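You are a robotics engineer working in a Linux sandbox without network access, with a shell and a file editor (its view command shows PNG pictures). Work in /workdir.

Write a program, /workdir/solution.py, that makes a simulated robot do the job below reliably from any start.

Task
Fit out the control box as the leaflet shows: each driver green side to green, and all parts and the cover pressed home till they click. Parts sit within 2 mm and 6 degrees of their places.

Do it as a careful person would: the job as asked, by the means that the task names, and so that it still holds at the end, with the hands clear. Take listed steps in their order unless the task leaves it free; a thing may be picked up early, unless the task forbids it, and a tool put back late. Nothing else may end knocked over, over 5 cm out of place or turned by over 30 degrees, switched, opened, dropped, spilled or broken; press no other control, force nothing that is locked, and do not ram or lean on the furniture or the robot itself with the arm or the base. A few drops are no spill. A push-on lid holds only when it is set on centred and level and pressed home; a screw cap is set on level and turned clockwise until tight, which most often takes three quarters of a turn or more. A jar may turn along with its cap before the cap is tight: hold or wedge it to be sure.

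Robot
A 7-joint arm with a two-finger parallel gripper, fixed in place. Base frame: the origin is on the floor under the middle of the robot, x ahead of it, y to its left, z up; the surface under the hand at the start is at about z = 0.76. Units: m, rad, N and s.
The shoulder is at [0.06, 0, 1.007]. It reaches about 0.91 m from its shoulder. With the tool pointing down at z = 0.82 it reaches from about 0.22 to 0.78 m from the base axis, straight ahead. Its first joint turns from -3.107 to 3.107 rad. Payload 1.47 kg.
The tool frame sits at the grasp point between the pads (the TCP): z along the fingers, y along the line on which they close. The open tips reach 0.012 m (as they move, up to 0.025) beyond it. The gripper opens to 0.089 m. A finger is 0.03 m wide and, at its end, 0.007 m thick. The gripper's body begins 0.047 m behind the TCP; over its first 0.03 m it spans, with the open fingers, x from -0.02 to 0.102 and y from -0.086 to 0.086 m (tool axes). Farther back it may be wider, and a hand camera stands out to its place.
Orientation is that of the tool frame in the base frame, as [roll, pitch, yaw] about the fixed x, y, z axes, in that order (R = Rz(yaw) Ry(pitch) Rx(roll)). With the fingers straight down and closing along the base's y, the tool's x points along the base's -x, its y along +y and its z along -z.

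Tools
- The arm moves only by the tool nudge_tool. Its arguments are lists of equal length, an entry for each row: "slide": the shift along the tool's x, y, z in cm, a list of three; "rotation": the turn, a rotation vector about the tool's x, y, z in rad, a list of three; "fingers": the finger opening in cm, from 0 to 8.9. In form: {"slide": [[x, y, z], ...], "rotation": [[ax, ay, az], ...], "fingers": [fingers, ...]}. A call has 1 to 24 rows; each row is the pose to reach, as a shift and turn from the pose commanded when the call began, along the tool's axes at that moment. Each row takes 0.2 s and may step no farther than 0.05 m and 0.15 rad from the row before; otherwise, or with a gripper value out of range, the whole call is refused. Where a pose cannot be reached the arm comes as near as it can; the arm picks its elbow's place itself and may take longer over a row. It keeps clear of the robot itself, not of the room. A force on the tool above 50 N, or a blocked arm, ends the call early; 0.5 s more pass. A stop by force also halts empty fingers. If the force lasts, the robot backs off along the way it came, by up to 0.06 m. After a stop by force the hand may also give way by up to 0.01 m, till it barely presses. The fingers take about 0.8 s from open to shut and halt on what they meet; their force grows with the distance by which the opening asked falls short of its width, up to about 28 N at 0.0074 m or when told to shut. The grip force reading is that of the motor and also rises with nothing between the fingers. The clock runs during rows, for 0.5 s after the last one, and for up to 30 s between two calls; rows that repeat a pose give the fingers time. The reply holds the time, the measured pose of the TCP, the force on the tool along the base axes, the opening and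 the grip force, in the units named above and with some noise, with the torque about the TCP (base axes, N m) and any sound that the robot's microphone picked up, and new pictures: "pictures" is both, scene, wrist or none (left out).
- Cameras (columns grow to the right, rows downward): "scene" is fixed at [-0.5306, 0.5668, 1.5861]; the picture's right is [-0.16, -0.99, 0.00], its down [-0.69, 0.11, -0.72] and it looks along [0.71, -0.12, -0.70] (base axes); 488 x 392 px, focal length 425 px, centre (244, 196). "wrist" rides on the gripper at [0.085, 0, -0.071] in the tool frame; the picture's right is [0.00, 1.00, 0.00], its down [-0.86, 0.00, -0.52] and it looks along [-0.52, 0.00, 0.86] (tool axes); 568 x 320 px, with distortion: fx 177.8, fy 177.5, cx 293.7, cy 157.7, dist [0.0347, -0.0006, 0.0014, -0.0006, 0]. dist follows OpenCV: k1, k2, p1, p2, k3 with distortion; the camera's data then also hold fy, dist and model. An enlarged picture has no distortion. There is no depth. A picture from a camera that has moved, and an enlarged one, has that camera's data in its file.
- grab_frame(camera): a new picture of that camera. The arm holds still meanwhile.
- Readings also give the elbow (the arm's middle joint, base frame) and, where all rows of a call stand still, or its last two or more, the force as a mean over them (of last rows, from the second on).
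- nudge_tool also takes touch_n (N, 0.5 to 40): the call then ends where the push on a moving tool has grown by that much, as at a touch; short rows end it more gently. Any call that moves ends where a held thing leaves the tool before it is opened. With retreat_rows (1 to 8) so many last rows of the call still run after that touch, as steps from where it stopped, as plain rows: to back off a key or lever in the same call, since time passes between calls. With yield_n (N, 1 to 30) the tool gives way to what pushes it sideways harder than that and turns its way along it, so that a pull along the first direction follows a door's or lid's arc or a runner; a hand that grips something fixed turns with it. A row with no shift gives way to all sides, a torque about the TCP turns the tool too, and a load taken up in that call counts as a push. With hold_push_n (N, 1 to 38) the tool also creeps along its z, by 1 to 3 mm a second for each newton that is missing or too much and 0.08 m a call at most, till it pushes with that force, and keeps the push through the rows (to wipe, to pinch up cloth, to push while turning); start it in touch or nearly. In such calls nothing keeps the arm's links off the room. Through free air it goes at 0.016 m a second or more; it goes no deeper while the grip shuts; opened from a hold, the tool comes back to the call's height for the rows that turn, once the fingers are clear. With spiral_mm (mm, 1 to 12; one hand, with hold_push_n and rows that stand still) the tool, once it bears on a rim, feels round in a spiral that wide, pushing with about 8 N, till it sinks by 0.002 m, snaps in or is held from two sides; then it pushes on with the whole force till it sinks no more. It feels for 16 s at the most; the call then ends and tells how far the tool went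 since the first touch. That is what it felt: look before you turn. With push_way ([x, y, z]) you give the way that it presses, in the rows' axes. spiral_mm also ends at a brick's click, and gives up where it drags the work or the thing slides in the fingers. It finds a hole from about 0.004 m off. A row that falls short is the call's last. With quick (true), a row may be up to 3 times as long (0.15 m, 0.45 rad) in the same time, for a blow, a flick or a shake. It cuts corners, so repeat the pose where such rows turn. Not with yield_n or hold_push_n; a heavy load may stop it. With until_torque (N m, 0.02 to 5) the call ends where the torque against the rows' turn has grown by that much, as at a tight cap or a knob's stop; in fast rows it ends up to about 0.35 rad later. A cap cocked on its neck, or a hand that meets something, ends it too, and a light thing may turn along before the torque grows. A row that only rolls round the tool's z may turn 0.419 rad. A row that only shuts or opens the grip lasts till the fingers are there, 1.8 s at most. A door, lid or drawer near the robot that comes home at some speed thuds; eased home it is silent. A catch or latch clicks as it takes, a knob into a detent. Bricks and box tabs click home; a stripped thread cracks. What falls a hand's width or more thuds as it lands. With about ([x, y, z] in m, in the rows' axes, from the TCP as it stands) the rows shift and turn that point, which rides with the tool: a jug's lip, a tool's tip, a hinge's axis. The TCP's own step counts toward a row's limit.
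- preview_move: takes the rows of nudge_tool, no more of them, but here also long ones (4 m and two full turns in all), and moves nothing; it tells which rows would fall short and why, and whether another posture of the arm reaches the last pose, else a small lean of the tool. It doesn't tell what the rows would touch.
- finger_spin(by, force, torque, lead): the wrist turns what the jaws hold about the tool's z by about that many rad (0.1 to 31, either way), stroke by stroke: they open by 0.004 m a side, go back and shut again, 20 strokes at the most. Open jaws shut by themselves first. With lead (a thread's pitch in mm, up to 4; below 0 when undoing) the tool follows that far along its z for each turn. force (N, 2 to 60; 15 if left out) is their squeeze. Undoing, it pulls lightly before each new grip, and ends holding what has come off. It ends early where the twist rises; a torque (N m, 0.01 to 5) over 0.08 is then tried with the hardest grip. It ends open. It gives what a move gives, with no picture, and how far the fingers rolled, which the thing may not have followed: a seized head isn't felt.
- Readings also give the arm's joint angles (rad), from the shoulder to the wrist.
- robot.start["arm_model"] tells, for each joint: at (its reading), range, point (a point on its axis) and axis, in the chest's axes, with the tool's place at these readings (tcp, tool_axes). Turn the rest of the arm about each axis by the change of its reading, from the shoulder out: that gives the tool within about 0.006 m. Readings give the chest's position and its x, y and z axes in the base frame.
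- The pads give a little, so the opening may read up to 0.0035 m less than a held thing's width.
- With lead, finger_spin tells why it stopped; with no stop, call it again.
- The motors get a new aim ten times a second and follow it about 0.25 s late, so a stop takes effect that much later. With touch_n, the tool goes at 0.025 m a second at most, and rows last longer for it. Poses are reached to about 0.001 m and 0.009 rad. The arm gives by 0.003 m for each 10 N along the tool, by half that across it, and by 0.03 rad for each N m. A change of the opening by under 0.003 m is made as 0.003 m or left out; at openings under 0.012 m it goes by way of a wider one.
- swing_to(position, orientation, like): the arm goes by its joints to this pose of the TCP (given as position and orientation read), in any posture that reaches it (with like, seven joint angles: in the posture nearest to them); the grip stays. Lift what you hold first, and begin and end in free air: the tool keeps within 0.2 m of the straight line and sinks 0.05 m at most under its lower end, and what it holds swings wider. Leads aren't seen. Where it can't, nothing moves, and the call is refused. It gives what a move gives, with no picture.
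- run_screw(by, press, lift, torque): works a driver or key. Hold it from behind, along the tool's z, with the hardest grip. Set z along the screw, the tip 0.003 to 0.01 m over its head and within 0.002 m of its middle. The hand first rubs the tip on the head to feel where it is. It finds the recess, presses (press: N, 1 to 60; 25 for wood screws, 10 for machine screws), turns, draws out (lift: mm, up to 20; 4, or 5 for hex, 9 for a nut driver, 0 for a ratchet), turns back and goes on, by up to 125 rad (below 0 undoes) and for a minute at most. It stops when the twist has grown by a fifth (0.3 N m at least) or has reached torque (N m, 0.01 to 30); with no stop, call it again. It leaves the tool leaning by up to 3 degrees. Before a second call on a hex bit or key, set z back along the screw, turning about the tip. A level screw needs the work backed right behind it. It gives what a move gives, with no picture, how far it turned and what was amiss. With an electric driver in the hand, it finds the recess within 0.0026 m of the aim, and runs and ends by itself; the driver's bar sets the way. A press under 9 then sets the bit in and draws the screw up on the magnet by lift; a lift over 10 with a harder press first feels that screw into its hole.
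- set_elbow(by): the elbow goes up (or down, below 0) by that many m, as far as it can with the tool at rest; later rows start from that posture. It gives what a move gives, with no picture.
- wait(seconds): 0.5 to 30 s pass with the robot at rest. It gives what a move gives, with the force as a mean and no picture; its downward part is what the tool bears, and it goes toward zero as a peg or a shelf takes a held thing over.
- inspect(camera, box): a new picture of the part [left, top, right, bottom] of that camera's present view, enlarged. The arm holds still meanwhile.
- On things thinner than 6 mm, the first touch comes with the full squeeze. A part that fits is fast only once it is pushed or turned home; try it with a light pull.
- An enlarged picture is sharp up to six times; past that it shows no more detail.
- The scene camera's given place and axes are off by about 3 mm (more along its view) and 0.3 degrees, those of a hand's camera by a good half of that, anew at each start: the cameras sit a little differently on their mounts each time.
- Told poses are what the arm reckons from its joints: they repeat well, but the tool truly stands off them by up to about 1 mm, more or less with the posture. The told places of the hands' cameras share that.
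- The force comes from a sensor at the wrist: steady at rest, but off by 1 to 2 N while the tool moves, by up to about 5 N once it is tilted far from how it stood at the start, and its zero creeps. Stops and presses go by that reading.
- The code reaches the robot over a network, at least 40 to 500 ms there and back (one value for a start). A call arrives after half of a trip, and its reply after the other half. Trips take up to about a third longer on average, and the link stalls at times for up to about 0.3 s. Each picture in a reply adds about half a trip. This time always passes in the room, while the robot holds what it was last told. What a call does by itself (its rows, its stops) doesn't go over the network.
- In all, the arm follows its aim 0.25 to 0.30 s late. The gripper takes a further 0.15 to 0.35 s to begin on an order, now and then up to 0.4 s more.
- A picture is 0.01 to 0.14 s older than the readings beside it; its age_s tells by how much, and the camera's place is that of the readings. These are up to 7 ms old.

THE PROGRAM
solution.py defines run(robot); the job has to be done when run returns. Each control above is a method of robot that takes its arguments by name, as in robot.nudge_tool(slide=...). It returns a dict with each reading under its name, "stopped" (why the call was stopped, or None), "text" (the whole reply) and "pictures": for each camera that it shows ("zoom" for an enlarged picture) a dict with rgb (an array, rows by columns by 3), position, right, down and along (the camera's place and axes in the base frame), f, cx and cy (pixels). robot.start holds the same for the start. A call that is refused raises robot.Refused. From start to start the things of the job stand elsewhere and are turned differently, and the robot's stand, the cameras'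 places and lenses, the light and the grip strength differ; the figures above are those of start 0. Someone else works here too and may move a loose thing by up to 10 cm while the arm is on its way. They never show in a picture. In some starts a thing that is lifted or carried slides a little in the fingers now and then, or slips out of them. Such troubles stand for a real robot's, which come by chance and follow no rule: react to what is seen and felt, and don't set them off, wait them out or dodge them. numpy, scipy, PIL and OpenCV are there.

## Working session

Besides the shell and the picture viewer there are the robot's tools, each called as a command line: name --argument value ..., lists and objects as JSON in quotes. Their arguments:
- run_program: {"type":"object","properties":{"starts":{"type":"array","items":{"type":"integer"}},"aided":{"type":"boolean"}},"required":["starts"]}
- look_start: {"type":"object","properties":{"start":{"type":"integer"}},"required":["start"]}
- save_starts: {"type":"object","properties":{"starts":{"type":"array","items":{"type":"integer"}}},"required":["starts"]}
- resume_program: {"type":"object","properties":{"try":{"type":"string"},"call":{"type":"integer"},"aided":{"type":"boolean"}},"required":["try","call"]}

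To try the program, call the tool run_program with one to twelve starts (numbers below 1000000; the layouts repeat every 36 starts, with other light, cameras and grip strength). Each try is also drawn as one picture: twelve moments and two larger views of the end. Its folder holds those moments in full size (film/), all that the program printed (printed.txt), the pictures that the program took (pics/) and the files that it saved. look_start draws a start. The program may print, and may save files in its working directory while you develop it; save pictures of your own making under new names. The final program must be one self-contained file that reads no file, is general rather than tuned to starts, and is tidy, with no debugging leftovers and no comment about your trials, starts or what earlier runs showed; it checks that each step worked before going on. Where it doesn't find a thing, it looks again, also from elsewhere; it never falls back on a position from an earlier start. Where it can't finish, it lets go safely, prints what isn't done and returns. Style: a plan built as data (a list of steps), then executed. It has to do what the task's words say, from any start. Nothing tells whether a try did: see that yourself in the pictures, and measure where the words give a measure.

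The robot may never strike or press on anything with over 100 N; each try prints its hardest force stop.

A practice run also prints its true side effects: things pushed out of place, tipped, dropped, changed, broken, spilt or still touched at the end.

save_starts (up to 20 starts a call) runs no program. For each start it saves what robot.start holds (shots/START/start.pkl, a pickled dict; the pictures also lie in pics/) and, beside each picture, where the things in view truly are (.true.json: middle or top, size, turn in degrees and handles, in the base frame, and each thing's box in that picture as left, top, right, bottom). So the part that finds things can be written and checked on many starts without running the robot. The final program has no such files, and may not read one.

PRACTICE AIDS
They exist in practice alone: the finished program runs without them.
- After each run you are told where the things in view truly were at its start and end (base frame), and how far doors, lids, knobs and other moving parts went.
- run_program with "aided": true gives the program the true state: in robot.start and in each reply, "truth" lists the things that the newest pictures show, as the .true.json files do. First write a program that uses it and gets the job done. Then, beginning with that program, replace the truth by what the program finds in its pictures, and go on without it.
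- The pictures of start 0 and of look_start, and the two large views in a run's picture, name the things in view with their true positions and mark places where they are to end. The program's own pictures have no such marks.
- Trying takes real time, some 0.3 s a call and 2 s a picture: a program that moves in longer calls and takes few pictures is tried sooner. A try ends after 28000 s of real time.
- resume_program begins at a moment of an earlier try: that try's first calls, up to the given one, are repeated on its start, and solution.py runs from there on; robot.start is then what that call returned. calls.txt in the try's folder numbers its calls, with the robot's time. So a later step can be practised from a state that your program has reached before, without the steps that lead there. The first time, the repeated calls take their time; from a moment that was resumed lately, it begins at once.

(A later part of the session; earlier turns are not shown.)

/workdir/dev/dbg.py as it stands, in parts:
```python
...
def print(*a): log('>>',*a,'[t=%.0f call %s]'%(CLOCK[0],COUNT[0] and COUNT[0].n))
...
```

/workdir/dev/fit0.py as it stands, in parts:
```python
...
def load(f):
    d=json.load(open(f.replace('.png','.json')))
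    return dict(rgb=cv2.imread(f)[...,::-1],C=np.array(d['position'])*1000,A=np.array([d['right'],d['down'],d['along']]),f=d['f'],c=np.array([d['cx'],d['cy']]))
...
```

```bash
cd /workdir; bash dev/brief.sh 030 | grep -v "^[A-Za-z0-9 ]*\[t=" | cut -c1-220 | head -150
```

```text
#### 030_start12
    stage [ 502. -420.  760.] head 0.30 edge [440.   0. 760.] cover [ 584. -289.  760.] box [608. -53. 760.] mount [ 0.5 -1.  -0.7]
    STOP stopped in row 3: the force on the tool passed its limit at 50 N (the  ['heard: snap'] tip [582.  -8. 788.] F [ 1.85 -0.53 24.38] w 20.5
    early touch 19.4 [1.1 0.2 0.4]
    >>   the fingers came down on something [t=712 call 343]
    held 0.43 d [ 1.8  0.2 -2.1] [ 0.   4.7 -0. ] pic 43
    early touch 9.8 [ 2.  -0.3 -1.8]
    >> END cpu 102 rss 400 [(-1, -1), (-1, -1), (-1, -1)] [t=1143 call 554]
#### 030_start13
    stage [ 506. -440.  760.] head 0.30 edge [444.   0. 760.] cover [ 556. -320.  760.] box [607. -60. 760.] mount [ 2.7 -0.  -1.4]
    examine [520.  34. 768.] 0.35 [516.  29. 768.] tilt 102 head 41 err 0.5,0 pic 0
    early touch 13.6 [-1.   0.6  1.1]
    >>   the fingers came down on something [t=426 call 189]
    grasp 8.3 tip [768. -40. 761.] z [ 0.  0. -1.] cam 1.4 open 36/26 cov 0.85 strain 1.8 risk 0.0 2.3
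    early touch 23.9 [-0.3  0.5  0.4]
    >>   the fingers came down on something [t=471 call 205]
    SHOVE [765. -50. 768.] -> [765. -64. 769.] z [ 0.  0. -1.]
    early touch 15.0 [-0.7  0.5  0.9]
    >>   the fingers came down on something [t=561 call 238]
    early touch 23.3 [-0.9 -0.1  1. ]
    ...
    examine [498. 222. 768.] 0.34 [492. 212. 768.] tilt 102 head 79 err 0.4,0 pic 26
    STOP stopped in row 10: the held thing left the tool; the commanded pose is [] tip [ 570. -366.  839.] F [-1.  -0.5  0.1] w 0.0
    >>   stopped in row 10: the held thing left the tool [t=1103 call 453]
    examine [ 557. -366.  768.] 0.00   pic 34
    >>   the fingers don't hold it as they should [t=1277 call 535]
    STOP stopped in row 10: the held thing left the tool; the commanded pose is [] tip [ 573. -240.  836.] F [-0.5 -0.1  0.4] w 0.0
    >>   stopped in row 10: the held thing left the tool [t=1318 call 552]
    examine [ 571. -239.  768.] 0.00   pic 42
    SHOVE [ 479. -235.  761.] -> [ 494. -235.  761.] z [ 0. -0. -1.]
    held 0.51 d [ 1.9 -0.5 -2.3] [ 0.1  3.2 -0.1] pic 52
    held 0.19 d [-0.3  0.2 -5.9] [ 0.6  0.5 -0.3] pic 57
    early touch 7.1 [-0.6 -0.1 -0.1]
    >> END cpu 156 rss 407 [(-1, -1), (-1, -1), (-1, -1)] [t=1699 call 728]
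#### 030_start16
    stage [ 450. -400.  760.] head 0.30 edge [388.   0. 760.] cover [ 555. -217.  760.] box [556.  80. 760.] mount [-0.3 -1.6 -1.5]
    SHOVE [590. 237. 768.] -> [605. 237. 767.] z [ 0.   -0.39 -0.92]
    >>   the fingers caught hold of something else [t=952 call 431]
    held 0.57 d [ 1.3 -0.1 -1.6] [ 0.1  2.4 -0. ] pic 44
    early touch 11.5 [ 0.4  0.3 -1.2]
    press (False, np.float64(1.8)) z0 825.0 0.5@2 1.0@6 1.2@8 1.3@12 1.7@15 2.1@18 2.1@22 2.1@25 2.2@29 2.2@32 2.5@36 2.4@39 2.4@41 2.4@41 2.3@44 2.3@46 side 3
    early touch 8.8 [ 0.3  1.5 -2.3]
    >> END cpu 110 rss 405 [(-1, -1), (-1, -1), (-1, -1)] [t=1306 call 609]
#### 030_start17
    stage [546. 180. 760.] head -0.75 edge [496.   0. 760.] cover [ 624. -370.  760.] box [ 582. -132.  760.] mount [ 1.3  1.4 -1.9]
    STOP stopped in row 2: the force on the tool passed its limit at 50 N (the  ['heard: snap'] tip [ 607. -120.  788.] F [ 0.5 -0.2 -0.3] w 20.400000000000002
    held 0.52 d [-1.3  0.4 -2.4] [ 0.1 -3.9  0.1] pic 43
    early touch 9.7 [ 1.6 -0.4 -2.9]
    >> END cpu 107 rss 402 [(-1, -1), (-1, -1), (-1, -1)] [t=1127 call 558]
#### 030_start18
    stage [ 454. -420.  760.] head 0.30 edge [392.   0. 760.] cover [ 535. -236.  760.] box [581.  31. 760.] mount [-0.5  0.2  4.1]
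    STOP stopped in row 14: the held thing left the tool; the commanded pose is ['heard: thud'] tip [526. 200. 842.] F [ 0.1 -0.1  0. ] w 0.0
    >>   stopped in row 14: the held thing left the tool [t=85 call 41]
    examine [528. 204. 768.] 0.00   pic 0
    STOP stopped in row 4: the held thing left the tool; the commanded pose is  [] tip [ 512. -421.  831.] F [ 0.2  0.1 -0.3] w 0.0
    >>   stopped in row 4: the held thing left the tool [t=238 call 107]
    STOP stopped in row 3: the force on the tool passed its limit at 50 N (the  ['heard: snap'] tip [601.  79. 788.] F [-2.21 -1.21 46.38] w 20.400000000000002
    SHORT 89 0.41 q [-0.26  1.35  0.12  0.43  2.35 -1.67 -1.14] twist -2.12 tip [ 517. -284.  848.] call 206
    >>   the arm fell short [t=455 call 206]
    UNTANGLE [-0.26  1.3   0.12  0.47  2.35 -1.67 -1.14] -> [-0.12  0.1  -0.13  1.4   0.01  1.64 -0.01]
    early touch 16.7 [0.2 0.3 0.6]
    put_aside
    examine [ 449. -421.  768.] 0.35 [ 455. -420.  771.] tilt 120 head -159 err 0.5,1 pic 13
    examine [ 463. -420.  777.] 0.34 [ 493. -420.  770.] tilt 84 head -4 err 1.7,-11 WRONG pic 14
    examine [626. 214. 768.] 0.10 [636. 213. 774.] tilt 95 head -105 err 134.0,94 pic 21
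    examine [ 678. -196.  768.] 0.00   pic 21
    examine [ 683. -197.  768.] 0.05 [ 688. -222.  772.] tilt 114 head -71 err 289.0,111 pic 22
    examine [ 743. -209.  768.] 0.15 [ 766. -224.  771.] tilt 86 head -97 err 321.4,83 pic 23
    grasp 18.9 tip [534. 356. 768.] z [ 0.2   0.16 -0.97] cam -1.5 open 33/28 cov 0.24 strain 0.4 risk 1.2 4.2
    early touch 32.4 [ 0.2 -0.5 -0.4]
    SHOVE [539. 360. 768.] -> [525. 363. 769.] z [ 0. -0. -1.]
    grasp 16.1 tip [535. 352. 767.] z [ 0.21  0.01 -0.98] cam -1.5 open 38/28 cov 0.42 strain 0.4 risk 0.0 7.1
    early touch 32.1 [ 0.3 -0.3 -0.4]
    ...
    >>   the fingers don't hold it as they should [t=1498 call 644]
    early touch 16.3 [ 0.6 -1.1 -0.2]
    put_aside
    STOP stopped in row 11: the held thing left the tool; the commanded pose is [] tip [505. -82. 837.] F [ 0.8 -0.5 -0.1] w 0.0
    >>   stopped in row 11: the held thing left the tool [t=1753 call 768]
    early touch 8.0 [ 1.1 -0.6 -1.4]
    >> END cpu 188 rss 407 [(-1, -1), (-1, -1), (-1, -1)] [t=2064 call 920]
#### 030_start19
    stage [ 606. -440.  760.] head 0.45 edge [544.   0. 760.] cover [ 706. -296.  760.] box [ 723. -121.  760.] mount [-1.8  0.4  0.3]
    MOVED control box [ 723. -121.  774.] -> [ 708. -116.  774.] call 32
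    examine [798. 162. 768.] 0.32 [793. 157. 768.] tilt 102 head 70 err 1.2,0 pic 15
    >>   out of reach [t=414 call 219]
    early touch 9.6 [-0.1  1.1 -0.2]
    put_aside
    >>   the fingers don't hold it as they should [t=877 call 456]
    examine [774.  48. 762.] 0.00   pic 36
    held 0.52 d [-1.9 -0.2 -2. ] [ 0.2 -3.   0.1] pic 45
    early touch 7.7 [0.9 0.6 0.3]
    >> END cpu 110 rss 405 [(-1, -1), (-1, -1), (-1, -1)] [t=1162 call 615]
```

```bash
cd /workdir; grep -n "" runs/030_start18/log.txt | sed -n '50,150p' | cut -c1-200; ls runs/030_start18 runs/030_start18/film
```

```text
50:  examine [656. 274. 768.] 0.37 [650. 268. 771.] tilt 120 head 30 err 0.3,1 pic 11
51:   grasp 5.0 tip [659. 273. 772.] z [ 0.59  0.34 -0.73] cam 0.5 open 25/15 cov 0.82 strain 0.0 risk 0.0 0.0
52:   gripped w 15.1 held [-7.9  0.  18.6]
53:   weight 0.02
54:     SHORT 89 0.41 q [-0.26  1.35  0.12  0.43  2.35 -1.67 -1.14] twist -2.12 tip [ 517. -284.  848.] call 206
55:>>   the arm fell short [t=455 call 206]
56:     UNTANGLE [-0.26  1.3   0.12  0.47  2.35 -1.67 -1.14] -> [-0.12  0.1  -0.13  1.4   0.01  1.64 -0.01]
57:     carried up to 364 cpu 0.1
58:     early touch 16.7 [0.2 0.3 0.6]
59:   put_aside
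60:== ck 12419_226
61:  examine [ 467. -416.  768.] 0.41 [ 468. -413.  771.] tilt 118 head -128 err 0.9,-1 pic 12
62:   grasp 2.0 tip [ 467. -414.  763.] z [-0.06  0.04 -1.  ] cam -2.2 open 25/15 cov 0.84 strain 0.2 risk 0.0 0.0
63:   gripped w 15.6 held [-2.8 -0.  16.8]
64:   weight 0.05
65:  examine [ 449. -421.  768.] 0.35 [ 455. -420.  771.] tilt 120 head -159 err 0.5,1 pic 13
66:   gripped w 15.1 held [-4.2  0.  22.9]
67:  examine [ 463. -420.  777.] 0.34 [ 493. -420.  770.] tilt 84 head -4 err 1.7,-11 WRONG pic 14
68:   grasp 2.0 tip [ 495. -420.  763.] z [ 0.    0.07 -1.  ] cam -0.1 open 25/15 cov 0.83 strain 0.0 risk 0.0 0.0
69:   gripped w 15.1 held [-2.5 -0.  18.2]
70:   weight 0.03
71:  examine [ 449. -422.  771.] 0.45 [ 457. -419.  770.] tilt 95 head -165 err 0.5,0 pic 15
72:   gripped w 15.1 held [-4.1  0.  27.3]
73:  examine [ 465. -420.  772.] 0.54 [ 465. -421.  765.] tilt 0 head 81 err 0.9,0 pic 16
74:   grasp -0.8 tip [ 465. -421.  766.] z [-0. -0. -1.] cam 1.4 open 30/20 cov 0.74 strain 0.4 risk 0.0 0.0
75:   gripped w 20.4 held [ 0.1 -0.  25.1]
76:   weight 0.25
77:   held 0.41 d [-0.  -0.1 -0. ] [ 0.2 -0.7  0.2] pic 17
78:   box True 0.45 d [-0.  -0.  -0.2] [-0.  -0.   0.1]
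79:   box True 0.42 d [-0.  -0.   0.1] [-0. -0. -0.]
80:   held 0.29 d [-0.1  0.  -0.4] [-0.1 -1.8  0.1] pic 18
81:   held 0.31 d [ 0.1 -0.  -0. ] [ 0.1 -0.3  0.1] pic 19
82:   rim d [0.7 0.  0.4]
83:   press (True, np.float64(4.9)) z0 793.5 0.6@4 1.2@7 1.5@9 1.9@12 2.6@14 3.0@18 3.1@21 5.5@20 side 3
84:   sits True share 0.90 sup 0.37 [-0. -0.  1.] pic 20
85:>> fit the Z driver [t=752 call 340]
86:== ck 12419_340
87:  examine [626. 214. 768.] 0.10 [636. 213. 774.] tilt 95 head -105 err 134.0,94 pic 21
88:  examine [ 678. -196.  768.] 0.00   pic 21
89:  examine [ 683. -197.  768.] 0.05 [ 688. -222.  772.] tilt 114 head -71 err 289.0,111 pic 22
90:  examine [ 743. -209.  768.] 0.15 [ 766. -224.  771.] tilt 86 head -97 err 321.4,83 pic 23
91:   survey
92:  examine [530. 356. 768.] 0.46 [539. 360. 768.] tilt 102 head 162 err 0.6,0 pic 24
93:   grasp 18.9 tip [534. 356. 768.] z [ 0.2   0.16 -0.97] cam -1.5 open 33/28 cov 0.24 strain 0.4 risk 1.2 4.2
94:     early touch 32.4 [ 0.2 -0.5 -0.4]
95:   SHOVE [539. 360. 768.] -> [525. 363. 769.] z [ 0. -0. -1.]
96:  examine [520. 365. 768.] 0.52 [540. 359. 768.] tilt 102 head 162 err 0.3,0 pic 25
97:   grasp 16.1 tip [535. 352. 767.] z [ 0.21  0.01 -0.98] cam -1.5 open 38/28 cov 0.42 strain 0.4 risk 0.0 7.1
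98:     early touch 32.1 [ 0.3 -0.3 -0.4]
99:   SHOVE [540. 359. 768.] -> [525. 363. 769.] z [ 0.    0.01 -1.  ]
100:  examine [519. 365. 767.] 0.49 [540. 359. 768.] tilt 102 head 162 err 0.6,0 pic 26
101:   grasp 15.9 tip [535. 352. 767.] z [ 0.21  0.01 -0.98] cam -1.5 open 38/28 cov 0.39 strain 0.4 risk 0.0 6.7
102:     early touch 30.9 [ 0.3 -0.6 -0.5]
103:   SHOVE [540. 359. 768.] -> [526. 363. 768.] z [-0.  0. -1.]
104:  examine [520. 364. 766.] 0.53 [540. 360. 768.] tilt 102 head 162 err 0.6,0 pic 27
105:   grasp 17.1 tip [535. 352. 767.] z [ 0.21  0.01 -0.98] cam -1.5 open 38/28 cov 0.40 strain 0.4 risk 0.0 8.0
106:   gripped w 27.1 held [-6.7 -6.  27.7]
107:   weight 0.10
108:     carried up to 333 cpu 0.5
109:  examine [ 448. -422.  767.] 0.69 [ 453. -421.  768.] tilt 102 head -161 err 0.6,0 pic 28
110:   gripped w 20.4 held [-6.9  0.  26.2]
111:  examine [ 463. -420.  772.] 0.50 [ 465. -420.  766.] tilt 0 head 176 err 0.5,0 pic 29
112:   grasp -0.8 tip [ 465. -420.  767.] z [-0.  0. -1.] cam -0.1 open 30/20 cov 0.74 strain 0.0 risk 0.0 0.0
113:   gripped w 20.4 held [-0.4  0.  25.5]
114:   weight 0.19
115:>>   the fingers don't hold it as they should [t=1129 call 491]
116:     early touch 14.7 [-0.1 -0.7  0.2]
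117:   put_aside
118:== ck 12419_499
119:  examine [ 464. -421.  768.] 0.32 [ 461. -421.  766.] tilt 2 head -84 err 0.6,2 pic 30
120:   grasp -0.8 tip [ 461. -421.  767.] z [ 0.    0.03 -1.  ] cam 1.7 open 30/20 cov 0.74 strain 0.5 risk 0.0 0.0
121:   gripped w 20.4 held [-0.  -0.  25.8]
122:   weight 0.26
123:>>   the fingers don't hold it as they should [t=1191 call 516]
124:     early touch 15.5 [ 0.  -0.8  0.2]
125:   put_aside
126:== ck 12419_524
127:  examine [ 464. -419.  768.] 0.32 [ 461. -419.  766.] tilt 2 head -85 err 0.6,2 pic 31
128:   grasp -0.8 tip [ 461. -419.  767.] z [-0.    0.03 -1.  ] cam 1.7 open 30/20 cov 0.74 strain 0.5 risk 0.0 0.0
129:   gripped w 20.4 held [ 0.1 -0.  25.5]
130:   weight 0.28
131:>>   the fingers don't hold it as they should [t=1252 call 540]
132:     early touch 14.5 [ 0.3 -1.1  0. ]
133:   put_aside
134:== ck 12419_548
135:  examine [ 464. -419.  768.] 0.31 [ 461. -419.  765.] tilt 2 head -84 err 0.4,2 pic 32
136:   grasp -0.8 tip [ 461. -419.  766.] z [-0.01  0.03 -1.  ] cam 1.7 open 30/20 cov 0.74 strain 0.5 risk 0.0 0.0
137:   gripped w 20.4 held [ 0.1 -0.  25.4]
138:   weight 0.07
139:   held 0.47 d [0.5 0.  0.2] [ 0.1 -0.4 -0.3] pic 33
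140:   box True 0.52 d [-0.   0.1 -0.1] [-0.   0.   0.1]
141:   box True 0.50 d [-0.   0.   0.2] [-0.1  0.  -0.1]
142:   held 0.45 d [ 0.2  0.1 -0.4] [0.2 0.5 0. ] pic 34
143:   held 0.42 d [ 0.1  0.  -0.1] [ 0.1  0.1 -0.1] pic 35
144:   rim d [-0.4  0.1  0.4]
145:   press (True, np.float64(5.5)) z0 793.1 0.3@4 1.1@6 1.4@8 2.1@11 2.4@15 2.6@17 2.6@21 5.8@19 side 2
146:   sits True share 0.83 sup 0.36 [-0.  0.  0.] pic 36
147:>> fit the extruder driver [t=1346 call 588]
148:== ck 12419_588
149:  examine [448. 328. 768.] 0.58 [442. 321. 768.] tilt 102 head 79 err 0.6,0 pic 37
150:   grasp 1.7 tip [442. 323. 763.] z [ 0.03  0.15 -0.99] cam -1.8 open 30/20 cov 0.79 strain 0.4 risk 0.0 0.0
runs/030_start18:
calls.txt
film.png
log.txt
ov.npy
ov0.png
ov1.png
printed.txt
solution.pyls: cannot access 'runs/030_start18/film': No such file or directory
```

```bash
cd /workdir; ls shots shots/18 shots/18/pics 2>/dev/null; python3 - <<'P'
import json,glob
for s in (18,13):
    for f in sorted(glob.glob('/workdir/shots/%d/pics/*scene*.true.json'%s)):
        d=json.load(open(f)); d=d if isinstance(d,list) else d.get('things',d)
        print(s)
        for t in d: print('  ',{k:v for k,v in t.items() if k!='box'})
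P
```

```text
shots:
0
1
10
11
12
13
14
15
16
17
18
19
2
3
4
5
6
7
8
9

shots/18:
pics
start.pkl

shots/18/pics:
000_scene.json
000_scene.png
000_scene.true.json
000_wrist.json
000_wrist.png
000_wrist.true.json
18
   {'name': 'control box', 'centre': [0.581, 0.031, 0.774], 'size': [0.14, 0.105, 0.027], 'yaw': -85.0, 'tilt': 0, 'foot_top_z': [0.76, 0.787]}
   {'name': 'motor driver', 'centre': [0.655, 0.271, 0.768], 'size': [0.015, 0.02, 0.023], 'yaw': 120.0, 'tilt': 119, 'foot_top_z': [0.754, 0.782]}
   {'name': 'motor driver', 'centre': [0.45, 0.251, 0.767], 'size': [0.015, 0.02, 0.023], 'yaw': 10.0, 'tilt': 102, 'foot_top_z': [0.757, 0.777]}
   {'name': 'motor driver', 'centre': [0.529, 0.336, 0.768], 'size': [0.015, 0.02, 0.023], 'yaw': 69.0, 'tilt': 80, 'foot_top_z': [0.759, 0.778]}
   {'name': 'extruder driver', 'centre': [0.443, 0.326, 0.767], 'size': [0.015, 0.02, 0.023], 'yaw': 78.0, 'tilt': 102, 'foot_top_z': [0.757, 0.777]}
   {'name': 'ten-amp fuse', 'centre': [0.499, 0.023, 0.762], 'size': [0.005, 0.019, 0.018], 'yaw': -58.0, 'tilt': 87, 'foot_top_z': [0.759, 0.765]}
   {'name': 'twenty-amp fuse', 'centre': [0.424, 0.008, 0.762], 'size': [0.005, 0.019, 0.018], 'yaw': -180.0, 'tilt': 87, 'foot_top_z': [0.759, 0.765]}
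   {'name': 'bed relay', 'centre': [0.629, 0.216, 0.768], 'size': [0.016, 0.022, 0.03], 'yaw': 59.0, 'tilt': 90, 'foot_top_z': [0.76, 0.775]}
   {'name': 'fan cover', 'centre': [0.535, -0.232, 0.789], 'size': [0.14, 0.105, 0.059], 'yaw': 109.0, 'tilt': 0, 'foot_top_z': [0.76, 0.819]}
   {'name': 'flux brush', 'centre': [0.665, 0.04, 0.769], 'size': [0.12, 0.011, 0.019], 'yaw': -90.0, 'tilt': 0, 'foot_top_z': [0.76, 0.779]}
   {'name': 'test cradle clamp', 'centre': [0.75, 0.007, 0.847], 'handles': [[0.75, 0.028, 0.875]], 'moves': 'turns', 'axis': [-1.0, 0.0, 0.0], 'pivot': [0.75, -0.01, 0.796], 'now': 105.0, 'shut_open': [0.0, 105.0]}
   {'name': 'antistatic holder', 'centre': [0.542, 0.24, 0.766], 'size': [0.176, 0.1, 0.012], 'yaw': -90.0, 'tilt': 0, 'foot_top_z': [0.76, 0.772]}
   {'name': 'lithium cell', 'centre': [0.698, 0.119, 0.769], 'size': [0.065, 0.019, 0.018], 'yaw': -85.0, 'tilt': 75, 'foot_top_z': [0.757, 0.78]}
   {'name': 'test cradle', 'centre': [0.755, -0.06, 0.776], 'size': [0.11, 0.1, 0.032], 'yaw': -90.0, 'tilt': 0, 'foot_top_z': [0.76, 0.792]}
   {'name': 'lithium cell', 'centre': [0.761, 0.109, 0.769], 'size': [0.065, 0.019, 0.018], 'yaw': -85.0, 'tilt': 60, 'foot_top_z': [0.756, 0.782]}
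   {'name': 'black banana plug', 'centre': [0.793, -0.04, 0.793], 'size': [0.01, 0.01, 0.028], 'yaw': -90.0, 'tilt': 0, 'foot_top_z': [0.779, 0.807]}
13
   {'name': 'control box', 'centre': [0.607, -0.06, 0.774], 'size': [0.14, 0.105, 0.027], 'yaw': -90.0, 'tilt': 0, 'foot_top_z': [0.76, 0.787]}
   {'name': 'motor driver', 'centre': [0.767, -0.045, 0.767], 'size': [0.015, 0.02, 0.023], 'yaw': 63.0, 'tilt': 102, 'foot_top_z': [0.757, 0.777]}
   {'name': 'motor driver', 'centre': [0.52, 0.033, 0.767], 'size': [0.015, 0.02, 0.023], 'yaw': 40.0, 'tilt': 102, 'foot_top_z': [0.757, 0.777]}
   {'name': 'motor driver', 'centre': [0.519, 0.111, 0.767], 'size': [0.015, 0.02, 0.023], 'yaw': 17.0, 'tilt': 102, 'foot_top_z': [0.757, 0.777]}
   {'name': 'extruder driver', 'centre': [0.493, 0.218, 0.767], 'size': [0.015, 0.02, 0.023], 'yaw': 78.0, 'tilt': 102, 'foot_top_z': [0.757, 0.777]}
   {'name': 'ten-amp fuse', 'centre': [0.703, 0.144, 0.762], 'size': [0.005, 0.019, 0.018], 'yaw': 38.0, 'tilt': 87, 'foot_top_z': [0.759, 0.765]}
   {'name': 'twenty-amp fuse', 'centre': [0.586, -0.194, 0.762], 'size': [0.005, 0.019, 0.018], 'yaw': 175.0, 'tilt': 87, 'foot_top_z': [0.759, 0.765]}
   {'name': 'bed relay', 'centre': [0.494, -0.04, 0.768], 'size': [0.016, 0.022, 0.03], 'yaw': 123.0, 'tilt': 90, 'foot_top_z': [0.76, 0.775]}
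   {'name': 'fan cover', 'centre': [0.558, -0.325, 0.789], 'size': [0.14, 0.105, 0.059], 'yaw': -21.0, 'tilt': 0, 'foot_top_z': [0.76, 0.819]}
```

View /workdir/shots/18/pics/000_scene.png

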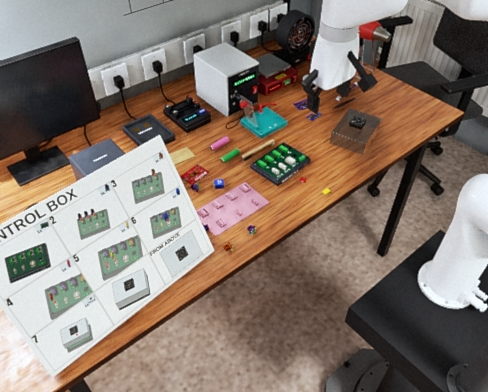

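View /workdir/runs/030_start18/film.png

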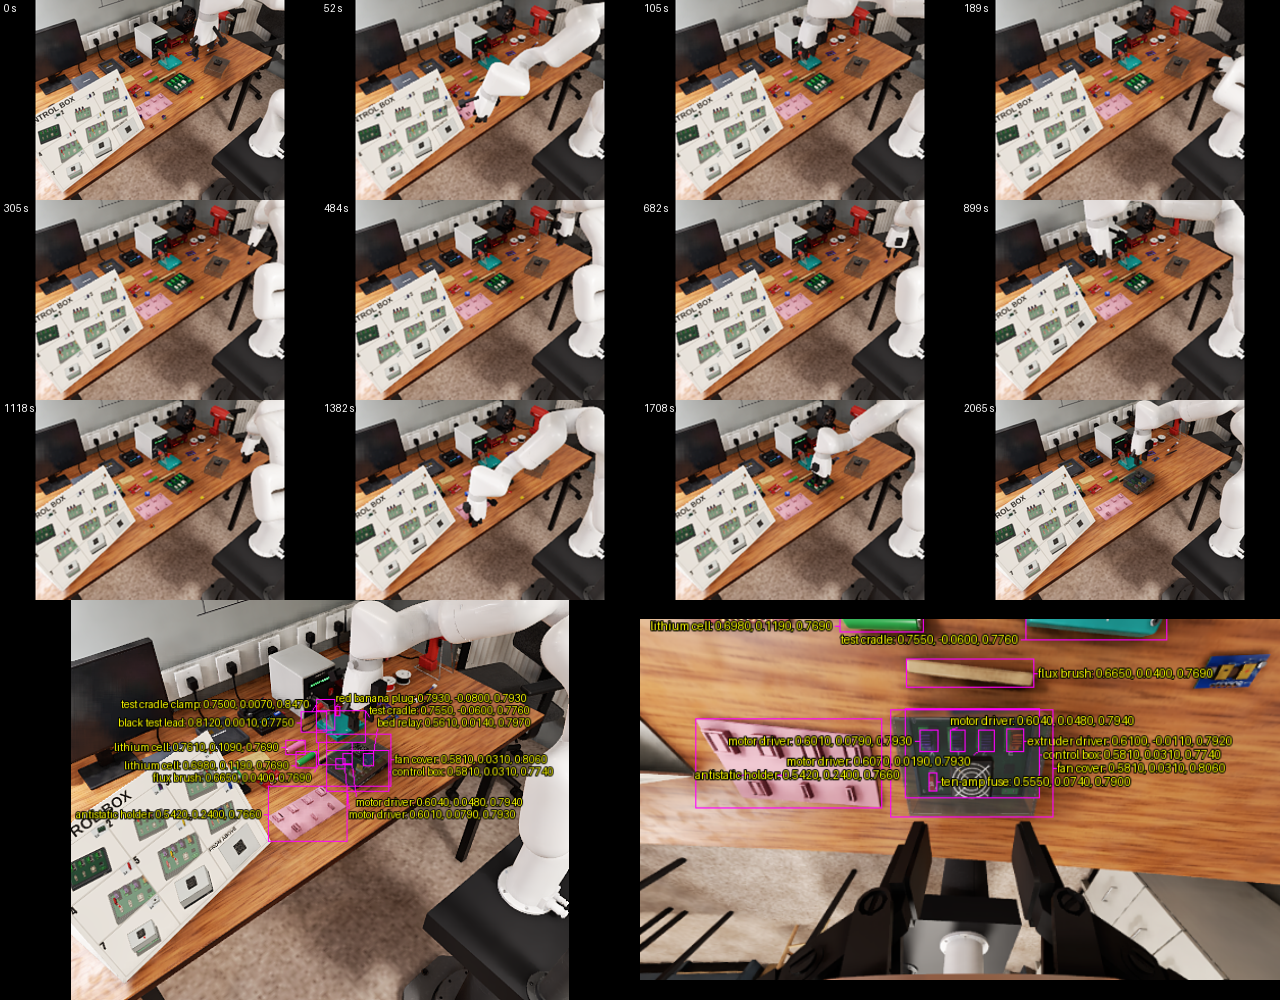

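```bash
cd /workdir; for d in runs/02[5-9]* runs/030*; do [ -f $d/log.txt ] || continue; if grep -q "put on the cover" $d/log.txt; then echo "## $d"; sed -n '/put on the cover/,$p' $d/log.txt | grep -E "box |press|held |early|>>  " | cut -c1-150; fi; done | head -150
```

```text
## runs/026_start10
   gripped w 40.0 held [-0.7  0.  67.7]
   held 0.19 d [-0.  -0.  -0.3] [-0.3  0.7  0.2] pic 56
   box True 0.20 d [-0.2 -1.9  0.2] [0.  0.  0.1]
   held 0.24 d [ 0.1 -0.   0.1] [-0.2 -0.3 -0. ] pic 57
     early touch 7.4 [ 0.7 -0.4 -1.3]
   press (True, np.float64(1.3)) z0 820.7 0.2@2 0.3@5 0.3@7 0.3@11 0.4@13 0.4@17 0.5@20 1.5@20 side 2
## runs/026_start2
   gripped w 40.2 held [-0.6 -0.2 67.9]
   held 0.25 d [-0.2  0.1  0. ] [-0.3  0.   0.2] pic 51
   box True 0.15 d [0.3 1.2 0.7] [ 0. -0.  0.]
   held 0.26 d [0.1 0.1 0. ] [-0.  -0.1 -0. ] pic 52
     early touch 7.0 [ 4.  -0.7 -1.6]
   press (True, np.float64(1.3)) z0 820.7 0.1@3 0.2@6 0.3@10 0.3@12 0.3@16 0.4@19 0.5@21 0.8@25 1.4@27 side 4
## runs/026_start5
   gripped w 39.9 held [-0.3  0.1 68.5]
   held 0.25 d [-0.2  0.   0.6] [-0.1 -0.1  0. ] pic 48
   box True 0.15 d [ 0.1 -0.4 -0.1] [-0.  -0.  -0.1]
   held 0.27 d [ 0.   0.1 -0. ] [-0.1 -0.1  0.1] pic 49
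     early touch 7.8 [-0.5 -0.4  1.5]
   press (True, np.float64(1.4)) z0 821.1 0.1@4 0.2@7 0.3@12 0.3@14 0.4@18 0.5@21 1.5@23 side 3
## runs/027_start4
   gripped w 40.0 held [ 8.2 -0.1 71.4]
   held 0.35 d [ 0.1 -1.3  0.5] [-0.1  0.4  0.3] pic 51
   box True 0.14 d [ 0.3 -0.3  0.1] [ 0.  -0.   0.2]
   held 0.39 d [-0.1  0.  -0. ] [-0.  -0.1 -0. ] pic 52
     early touch 7.4 [0.5 0.4 0.7]
   press (True, np.float64(1.3)) z0 822.5 0.0@3 0.1@6 0.1@9 0.1@13 0.2@15 0.4@18 0.4@21 1.3@22 side 2
## runs/027_start7
   gripped w 40.0 held [ 0.   0.2 68.6]
   held 0.16 d [-0.  -0.1 -0.7] [ 0.   0.8 -0. ] pic 55
   box True 0.12 d [-0.2 -0.2 -0.2] [ 0. -0. -0.]
   held 0.17 d [ 0.   0.1 -0.3] [0.2 0.3 0. ] pic 56
     early touch 7.3 [-0.1 -1.4  0.2]
   press (True, np.float64(2.1)) z0 822.2 0.2@4 0.6@7 1.0@10 1.3@12 2.3@16 side 3
## runs/028_start11
   gripped w 40.1 held [-0.   0.4 67.4]
     STOP stopped in row 7: the held thing left the tool; the commanded pose is  [] tip [580. -80. 872.] F [ 0.8  1.2 -0.5] w 16.8
>>   stopped in row 7: the held thing left the tool [t=1899 call 921]
     early touch 17.1 [ 0.9  1.1 -0.3]
   gripped w 40.1 held [-0.2  0.2 67.3]
   held 0.25 d [ 0.5 -0.3  0.3] [-0.  -1.  -0.2] pic 70
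   box True 0.11 d [-0.2 -2.1  0.6] [ 0.  -0.  -0.1]
   held 0.27 d [-0.2 -0.  -0.1] [-0.   0.2  0.1] pic 71
     early touch 11.9 [ 0.8  1.2 -0.8]
   press (True, np.float64(3.4)) z0 824.9 2.7@2 4.7@-0 5.0@2 5.2@7 5.2@10 5.2@13 6.1@16 side 4
## runs/028_start6
   gripped w 39.9 held [-1.1 -0.1 68.1]
   held 0.22 d [-0.3 -0.3  0.2] [0.1 0.6 0.3] pic 48
   box True 0.12 d [ 0.9 -1.2  0.7] [ 0.  -0.  -0.1]
   held 0.31 d [ 0.  -0.2  0.1] [-0.1 -0.1  0.1] pic 49
     early touch 7.6 [-0.5 -1.1  0.2]
   press (True, np.float64(1.3)) z0 821.5 0.6@3 0.8@7 0.8@11 1.9@13 side 2
## runs/028_start8
   gripped w 40.1 held [-0.5  0.2 68.5]
   held 0.22 d [-0.3  0.1  0.2] [-0.   0.2  0.2] pic 47
   box True 0.16 d [ 1.6 -0.1  0.3] [-0.   0.   0.1]
   held 0.26 d [ 0.1  0.2 -0.1] [-0.  -0.6 -0. ] pic 48
     early touch 7.3 [ 1.1  0.3 -0.5]
   press (True, np.float64(1.5)) z0 821.4 0.1@2 0.2@5 0.4@9 0.8@11 1.6@13 side 3
## runs/028_start9
   gripped w 40.0 held [-0.3  0.3 68.2]
   held 0.19 d [-0.   0.2 -0.1] [ 0.  -0.8  0.1] pic 55
   box True 0.14 d [ 0.  -1.4  0.3] [ 0. -0. -0.]
   held 0.26 d [ 0.   0.7 -0.1] [0.3 0.  0.3] pic 56
     early touch 10.8 [ 0.9  0.4 -0.9]
   press (True, np.float64(3.0)) z0 824.6 2.0@-1 3.0@1 3.5@5 3.7@8 3.9@11 3.9@14 4.2@17 4.2@19 5.0@21 side 3
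## runs/029_start13
   gripped w 40.0 held [-0.4  0.1 68.3]
   held 0.22 d [-1.2  0.1 -7.3] [ 0.3  1.3 -0.5] pic 53
   box True 0.12 d [-0.7 -0.4  0.2] [ 0.  -0.  -0.3]
   held 0.33 d [ 0.8 -0.1  1.3] [-0.1 -0.8 -0.1] pic 54
     early touch 7.1 [-0.9  0.2  0.2]
   press (True, np.float64(1.6)) z0 826.7 0.3@3 0.4@6 0.5@10 0.5@13 0.9@16 1.9@18 side 2
## runs/029_start14
   gripped w 40.0 held [-1.1  0.  69. ]
   held 0.18 d [0.1 0.2 0.1] [ 0.  -0.5 -0.1] pic 49
   box True 0.11 d [ 0.3 -1.5  0.1] [-0. -0.  0.]
   held 0.24 d [ 0.1 -0.5 -0. ] [-0.1  0.3  0. ] pic 50
     early touch 10.5 [-0.1  0.3 -0.8]
   press (True, np.float64(2.0)) z0 824.6 2.2@-0 3.1@3 3.1@5 3.2@9 3.2@11 3.3@15 3.4@17 4.2@19 side 2
## runs/029_start15
>>   the box or its cover is not where it was seen [t=1042 call 538]
stage [ 506. -420.  760.] head 0.30 edge [444.   0. 760.] cover [ 577. -193.  760.] box [606. -24. 760.] mount [ 1.4 -0.3 -0.5]
   gripped w 39.9 held [-0.6  0.  67.8]
   held 0.14 d [-1.1 -0.2 -0.1] [0.2 0.2 0.1] pic 49
   box True 0.11 d [ 0.  -0.3  0.1] [-0.   0.   0.1]
   held 0.17 d [-0.5  0.  -0.3] [ 0.1  0.  -0.1] pic 50
   press (True, np.float64(1.1)) z0 820.5 0.1@4 0.2@6 0.4@10 0.4@12 1.2@15 side 5
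## runs/030_start12
   gripped w 40.0 held [-0.2 -0.1 68.2]
   held 0.23 d [-0.1  0.2 -0.6] [-0.2  0.   0.2] pic 48
   box True 0.16 d [0.1 1.4 0.3] [-0.  0.  0.]
   held 0.26 d [ 0.2 -0.1  0.3] [-0.4 -0.2  0.2] pic 49
     early touch 9.8 [ 2.  -0.3 -1.8]
   press (True, np.float64(1.6)) z0 823.3 2.1@-1 2.3@2 2.6@6 2.6@10 2.9@13 3.7@14 side 3
## runs/030_start13
   gripped w 40.0 held [-0.4  0.1 68.4]
   held 0.19 d [-0.3  0.2 -5.9] [ 0.6  0.5 -0.3] pic 57
   box True 0.12 d [-0.5 -0.5  0.1] [ 0.  -0.  -0.2]
   held 0.21 d [ 0.1 -0.4 -0.2] [-0.3 -0.1 -0.2] pic 58
     early touch 7.1 [-0.6 -0.1 -0.1]
   press (True, np.float64(1.3)) z0 826.9 0.3@3 0.4@6 0.4@10 0.4@13 0.6@16 1.6@18 side 2
## runs/030_start16
   gripped w 39.9 held [-0.7  0.  68.5]
   held 0.24 d [ 0.1 -0.2  0.3] [-0.3  0.5  0.1] pic 49
   box True 0.12 d [ 3.2 -1.1  0.2] [ 0.  -0.  -0.4]
   held 0.29 d [0.  0.1 0. ] [ 0.1 -0.1  0. ] pic 50
     early touch 11.5 [ 0.4  0.3 -1.2]
   press (False, np.float64(1.8)) z0 825.0 0.5@2 1.0@6 1.2@8 1.3@12 1.7@15 2.1@18 2.1@22 2.1@25 2.2@29 2.2@32 2.5@36 2.4@39 2.4@41 2.4@41 2.3@44 2.3@4
   held 0.31 d [ 1.4  0.  -0.3] [ 0.  -2.2  0.1] pic 51
     early touch 8.8 [ 0.3  1.5 -2.3]
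   press (True, np.float64(2.1)) z0 822.6 0.5@-0 1.3@3 1.4@7 1.4@9 1.4@13 1.5@16 1.6@19 2.6@22 side 4
## runs/030_start17
   gripped w 40.0 held [-1.2 -0.1 68.7]
   held 0.22 d [ 0.1 -0.5 -0.3] [-0.1  0.  -0.4] pic 48
   box True 0.14 d [-0.5 -1.2  0.1] [ 0. -0. -0.]
   held 0.26 d [-0.  -0.4 -0.1] [-0.2  0.1  0.1] pic 49
     early touch 9.7 [ 1.6 -0.4 -2.9]
   press (True, np.float64(2.3)) z0 824.0 1.5@-2 2.0@1 2.3@5 2.3@10 2.4@12 3.8@15 side 3
## runs/030_start18
   gripped w 40.1 held [ 0.  -0.1 68.2]
   held 0.29 d [-0.1  0.   0.1] [-0.1  0.1  0.1] pic 65
   box True 0.14 d [-0.1 -1.5  0.3] [ 0.  0. -0.]
   held 0.34 d [ 0.1 -0.   0.1] [-0.2 -0.1  0. ] pic 66
     early touch 8.0 [ 1.1 -0.6 -1.4]
   press (True, np.float64(1.1)) z0 821.4 0.7@1 0.8@6 0.9@10 0.9@12 1.8@14 side 2
## runs/030_start19
   gripped w 40.0 held [-0.6  0.2 68.4]
   held 0.24 d [-0.2 -0.  -0.4] [-0.2  0.7  0.1] pic 50
   box True 0.13 d [-0.6 -1.7  0.1] [0.  0.  0.1]
   held 0.27 d [ 0.   0.1 -0.1] [-0.1 -0.1 -0.1] pic 51
     early touch 7.7 [0.9 0.6 0.3]
   press (True, np.float64(1.5)) z0 821.7 0.5@3 0.6@5 0.7@9 0.8@11 1.1@13 2.0@15 side 2
```

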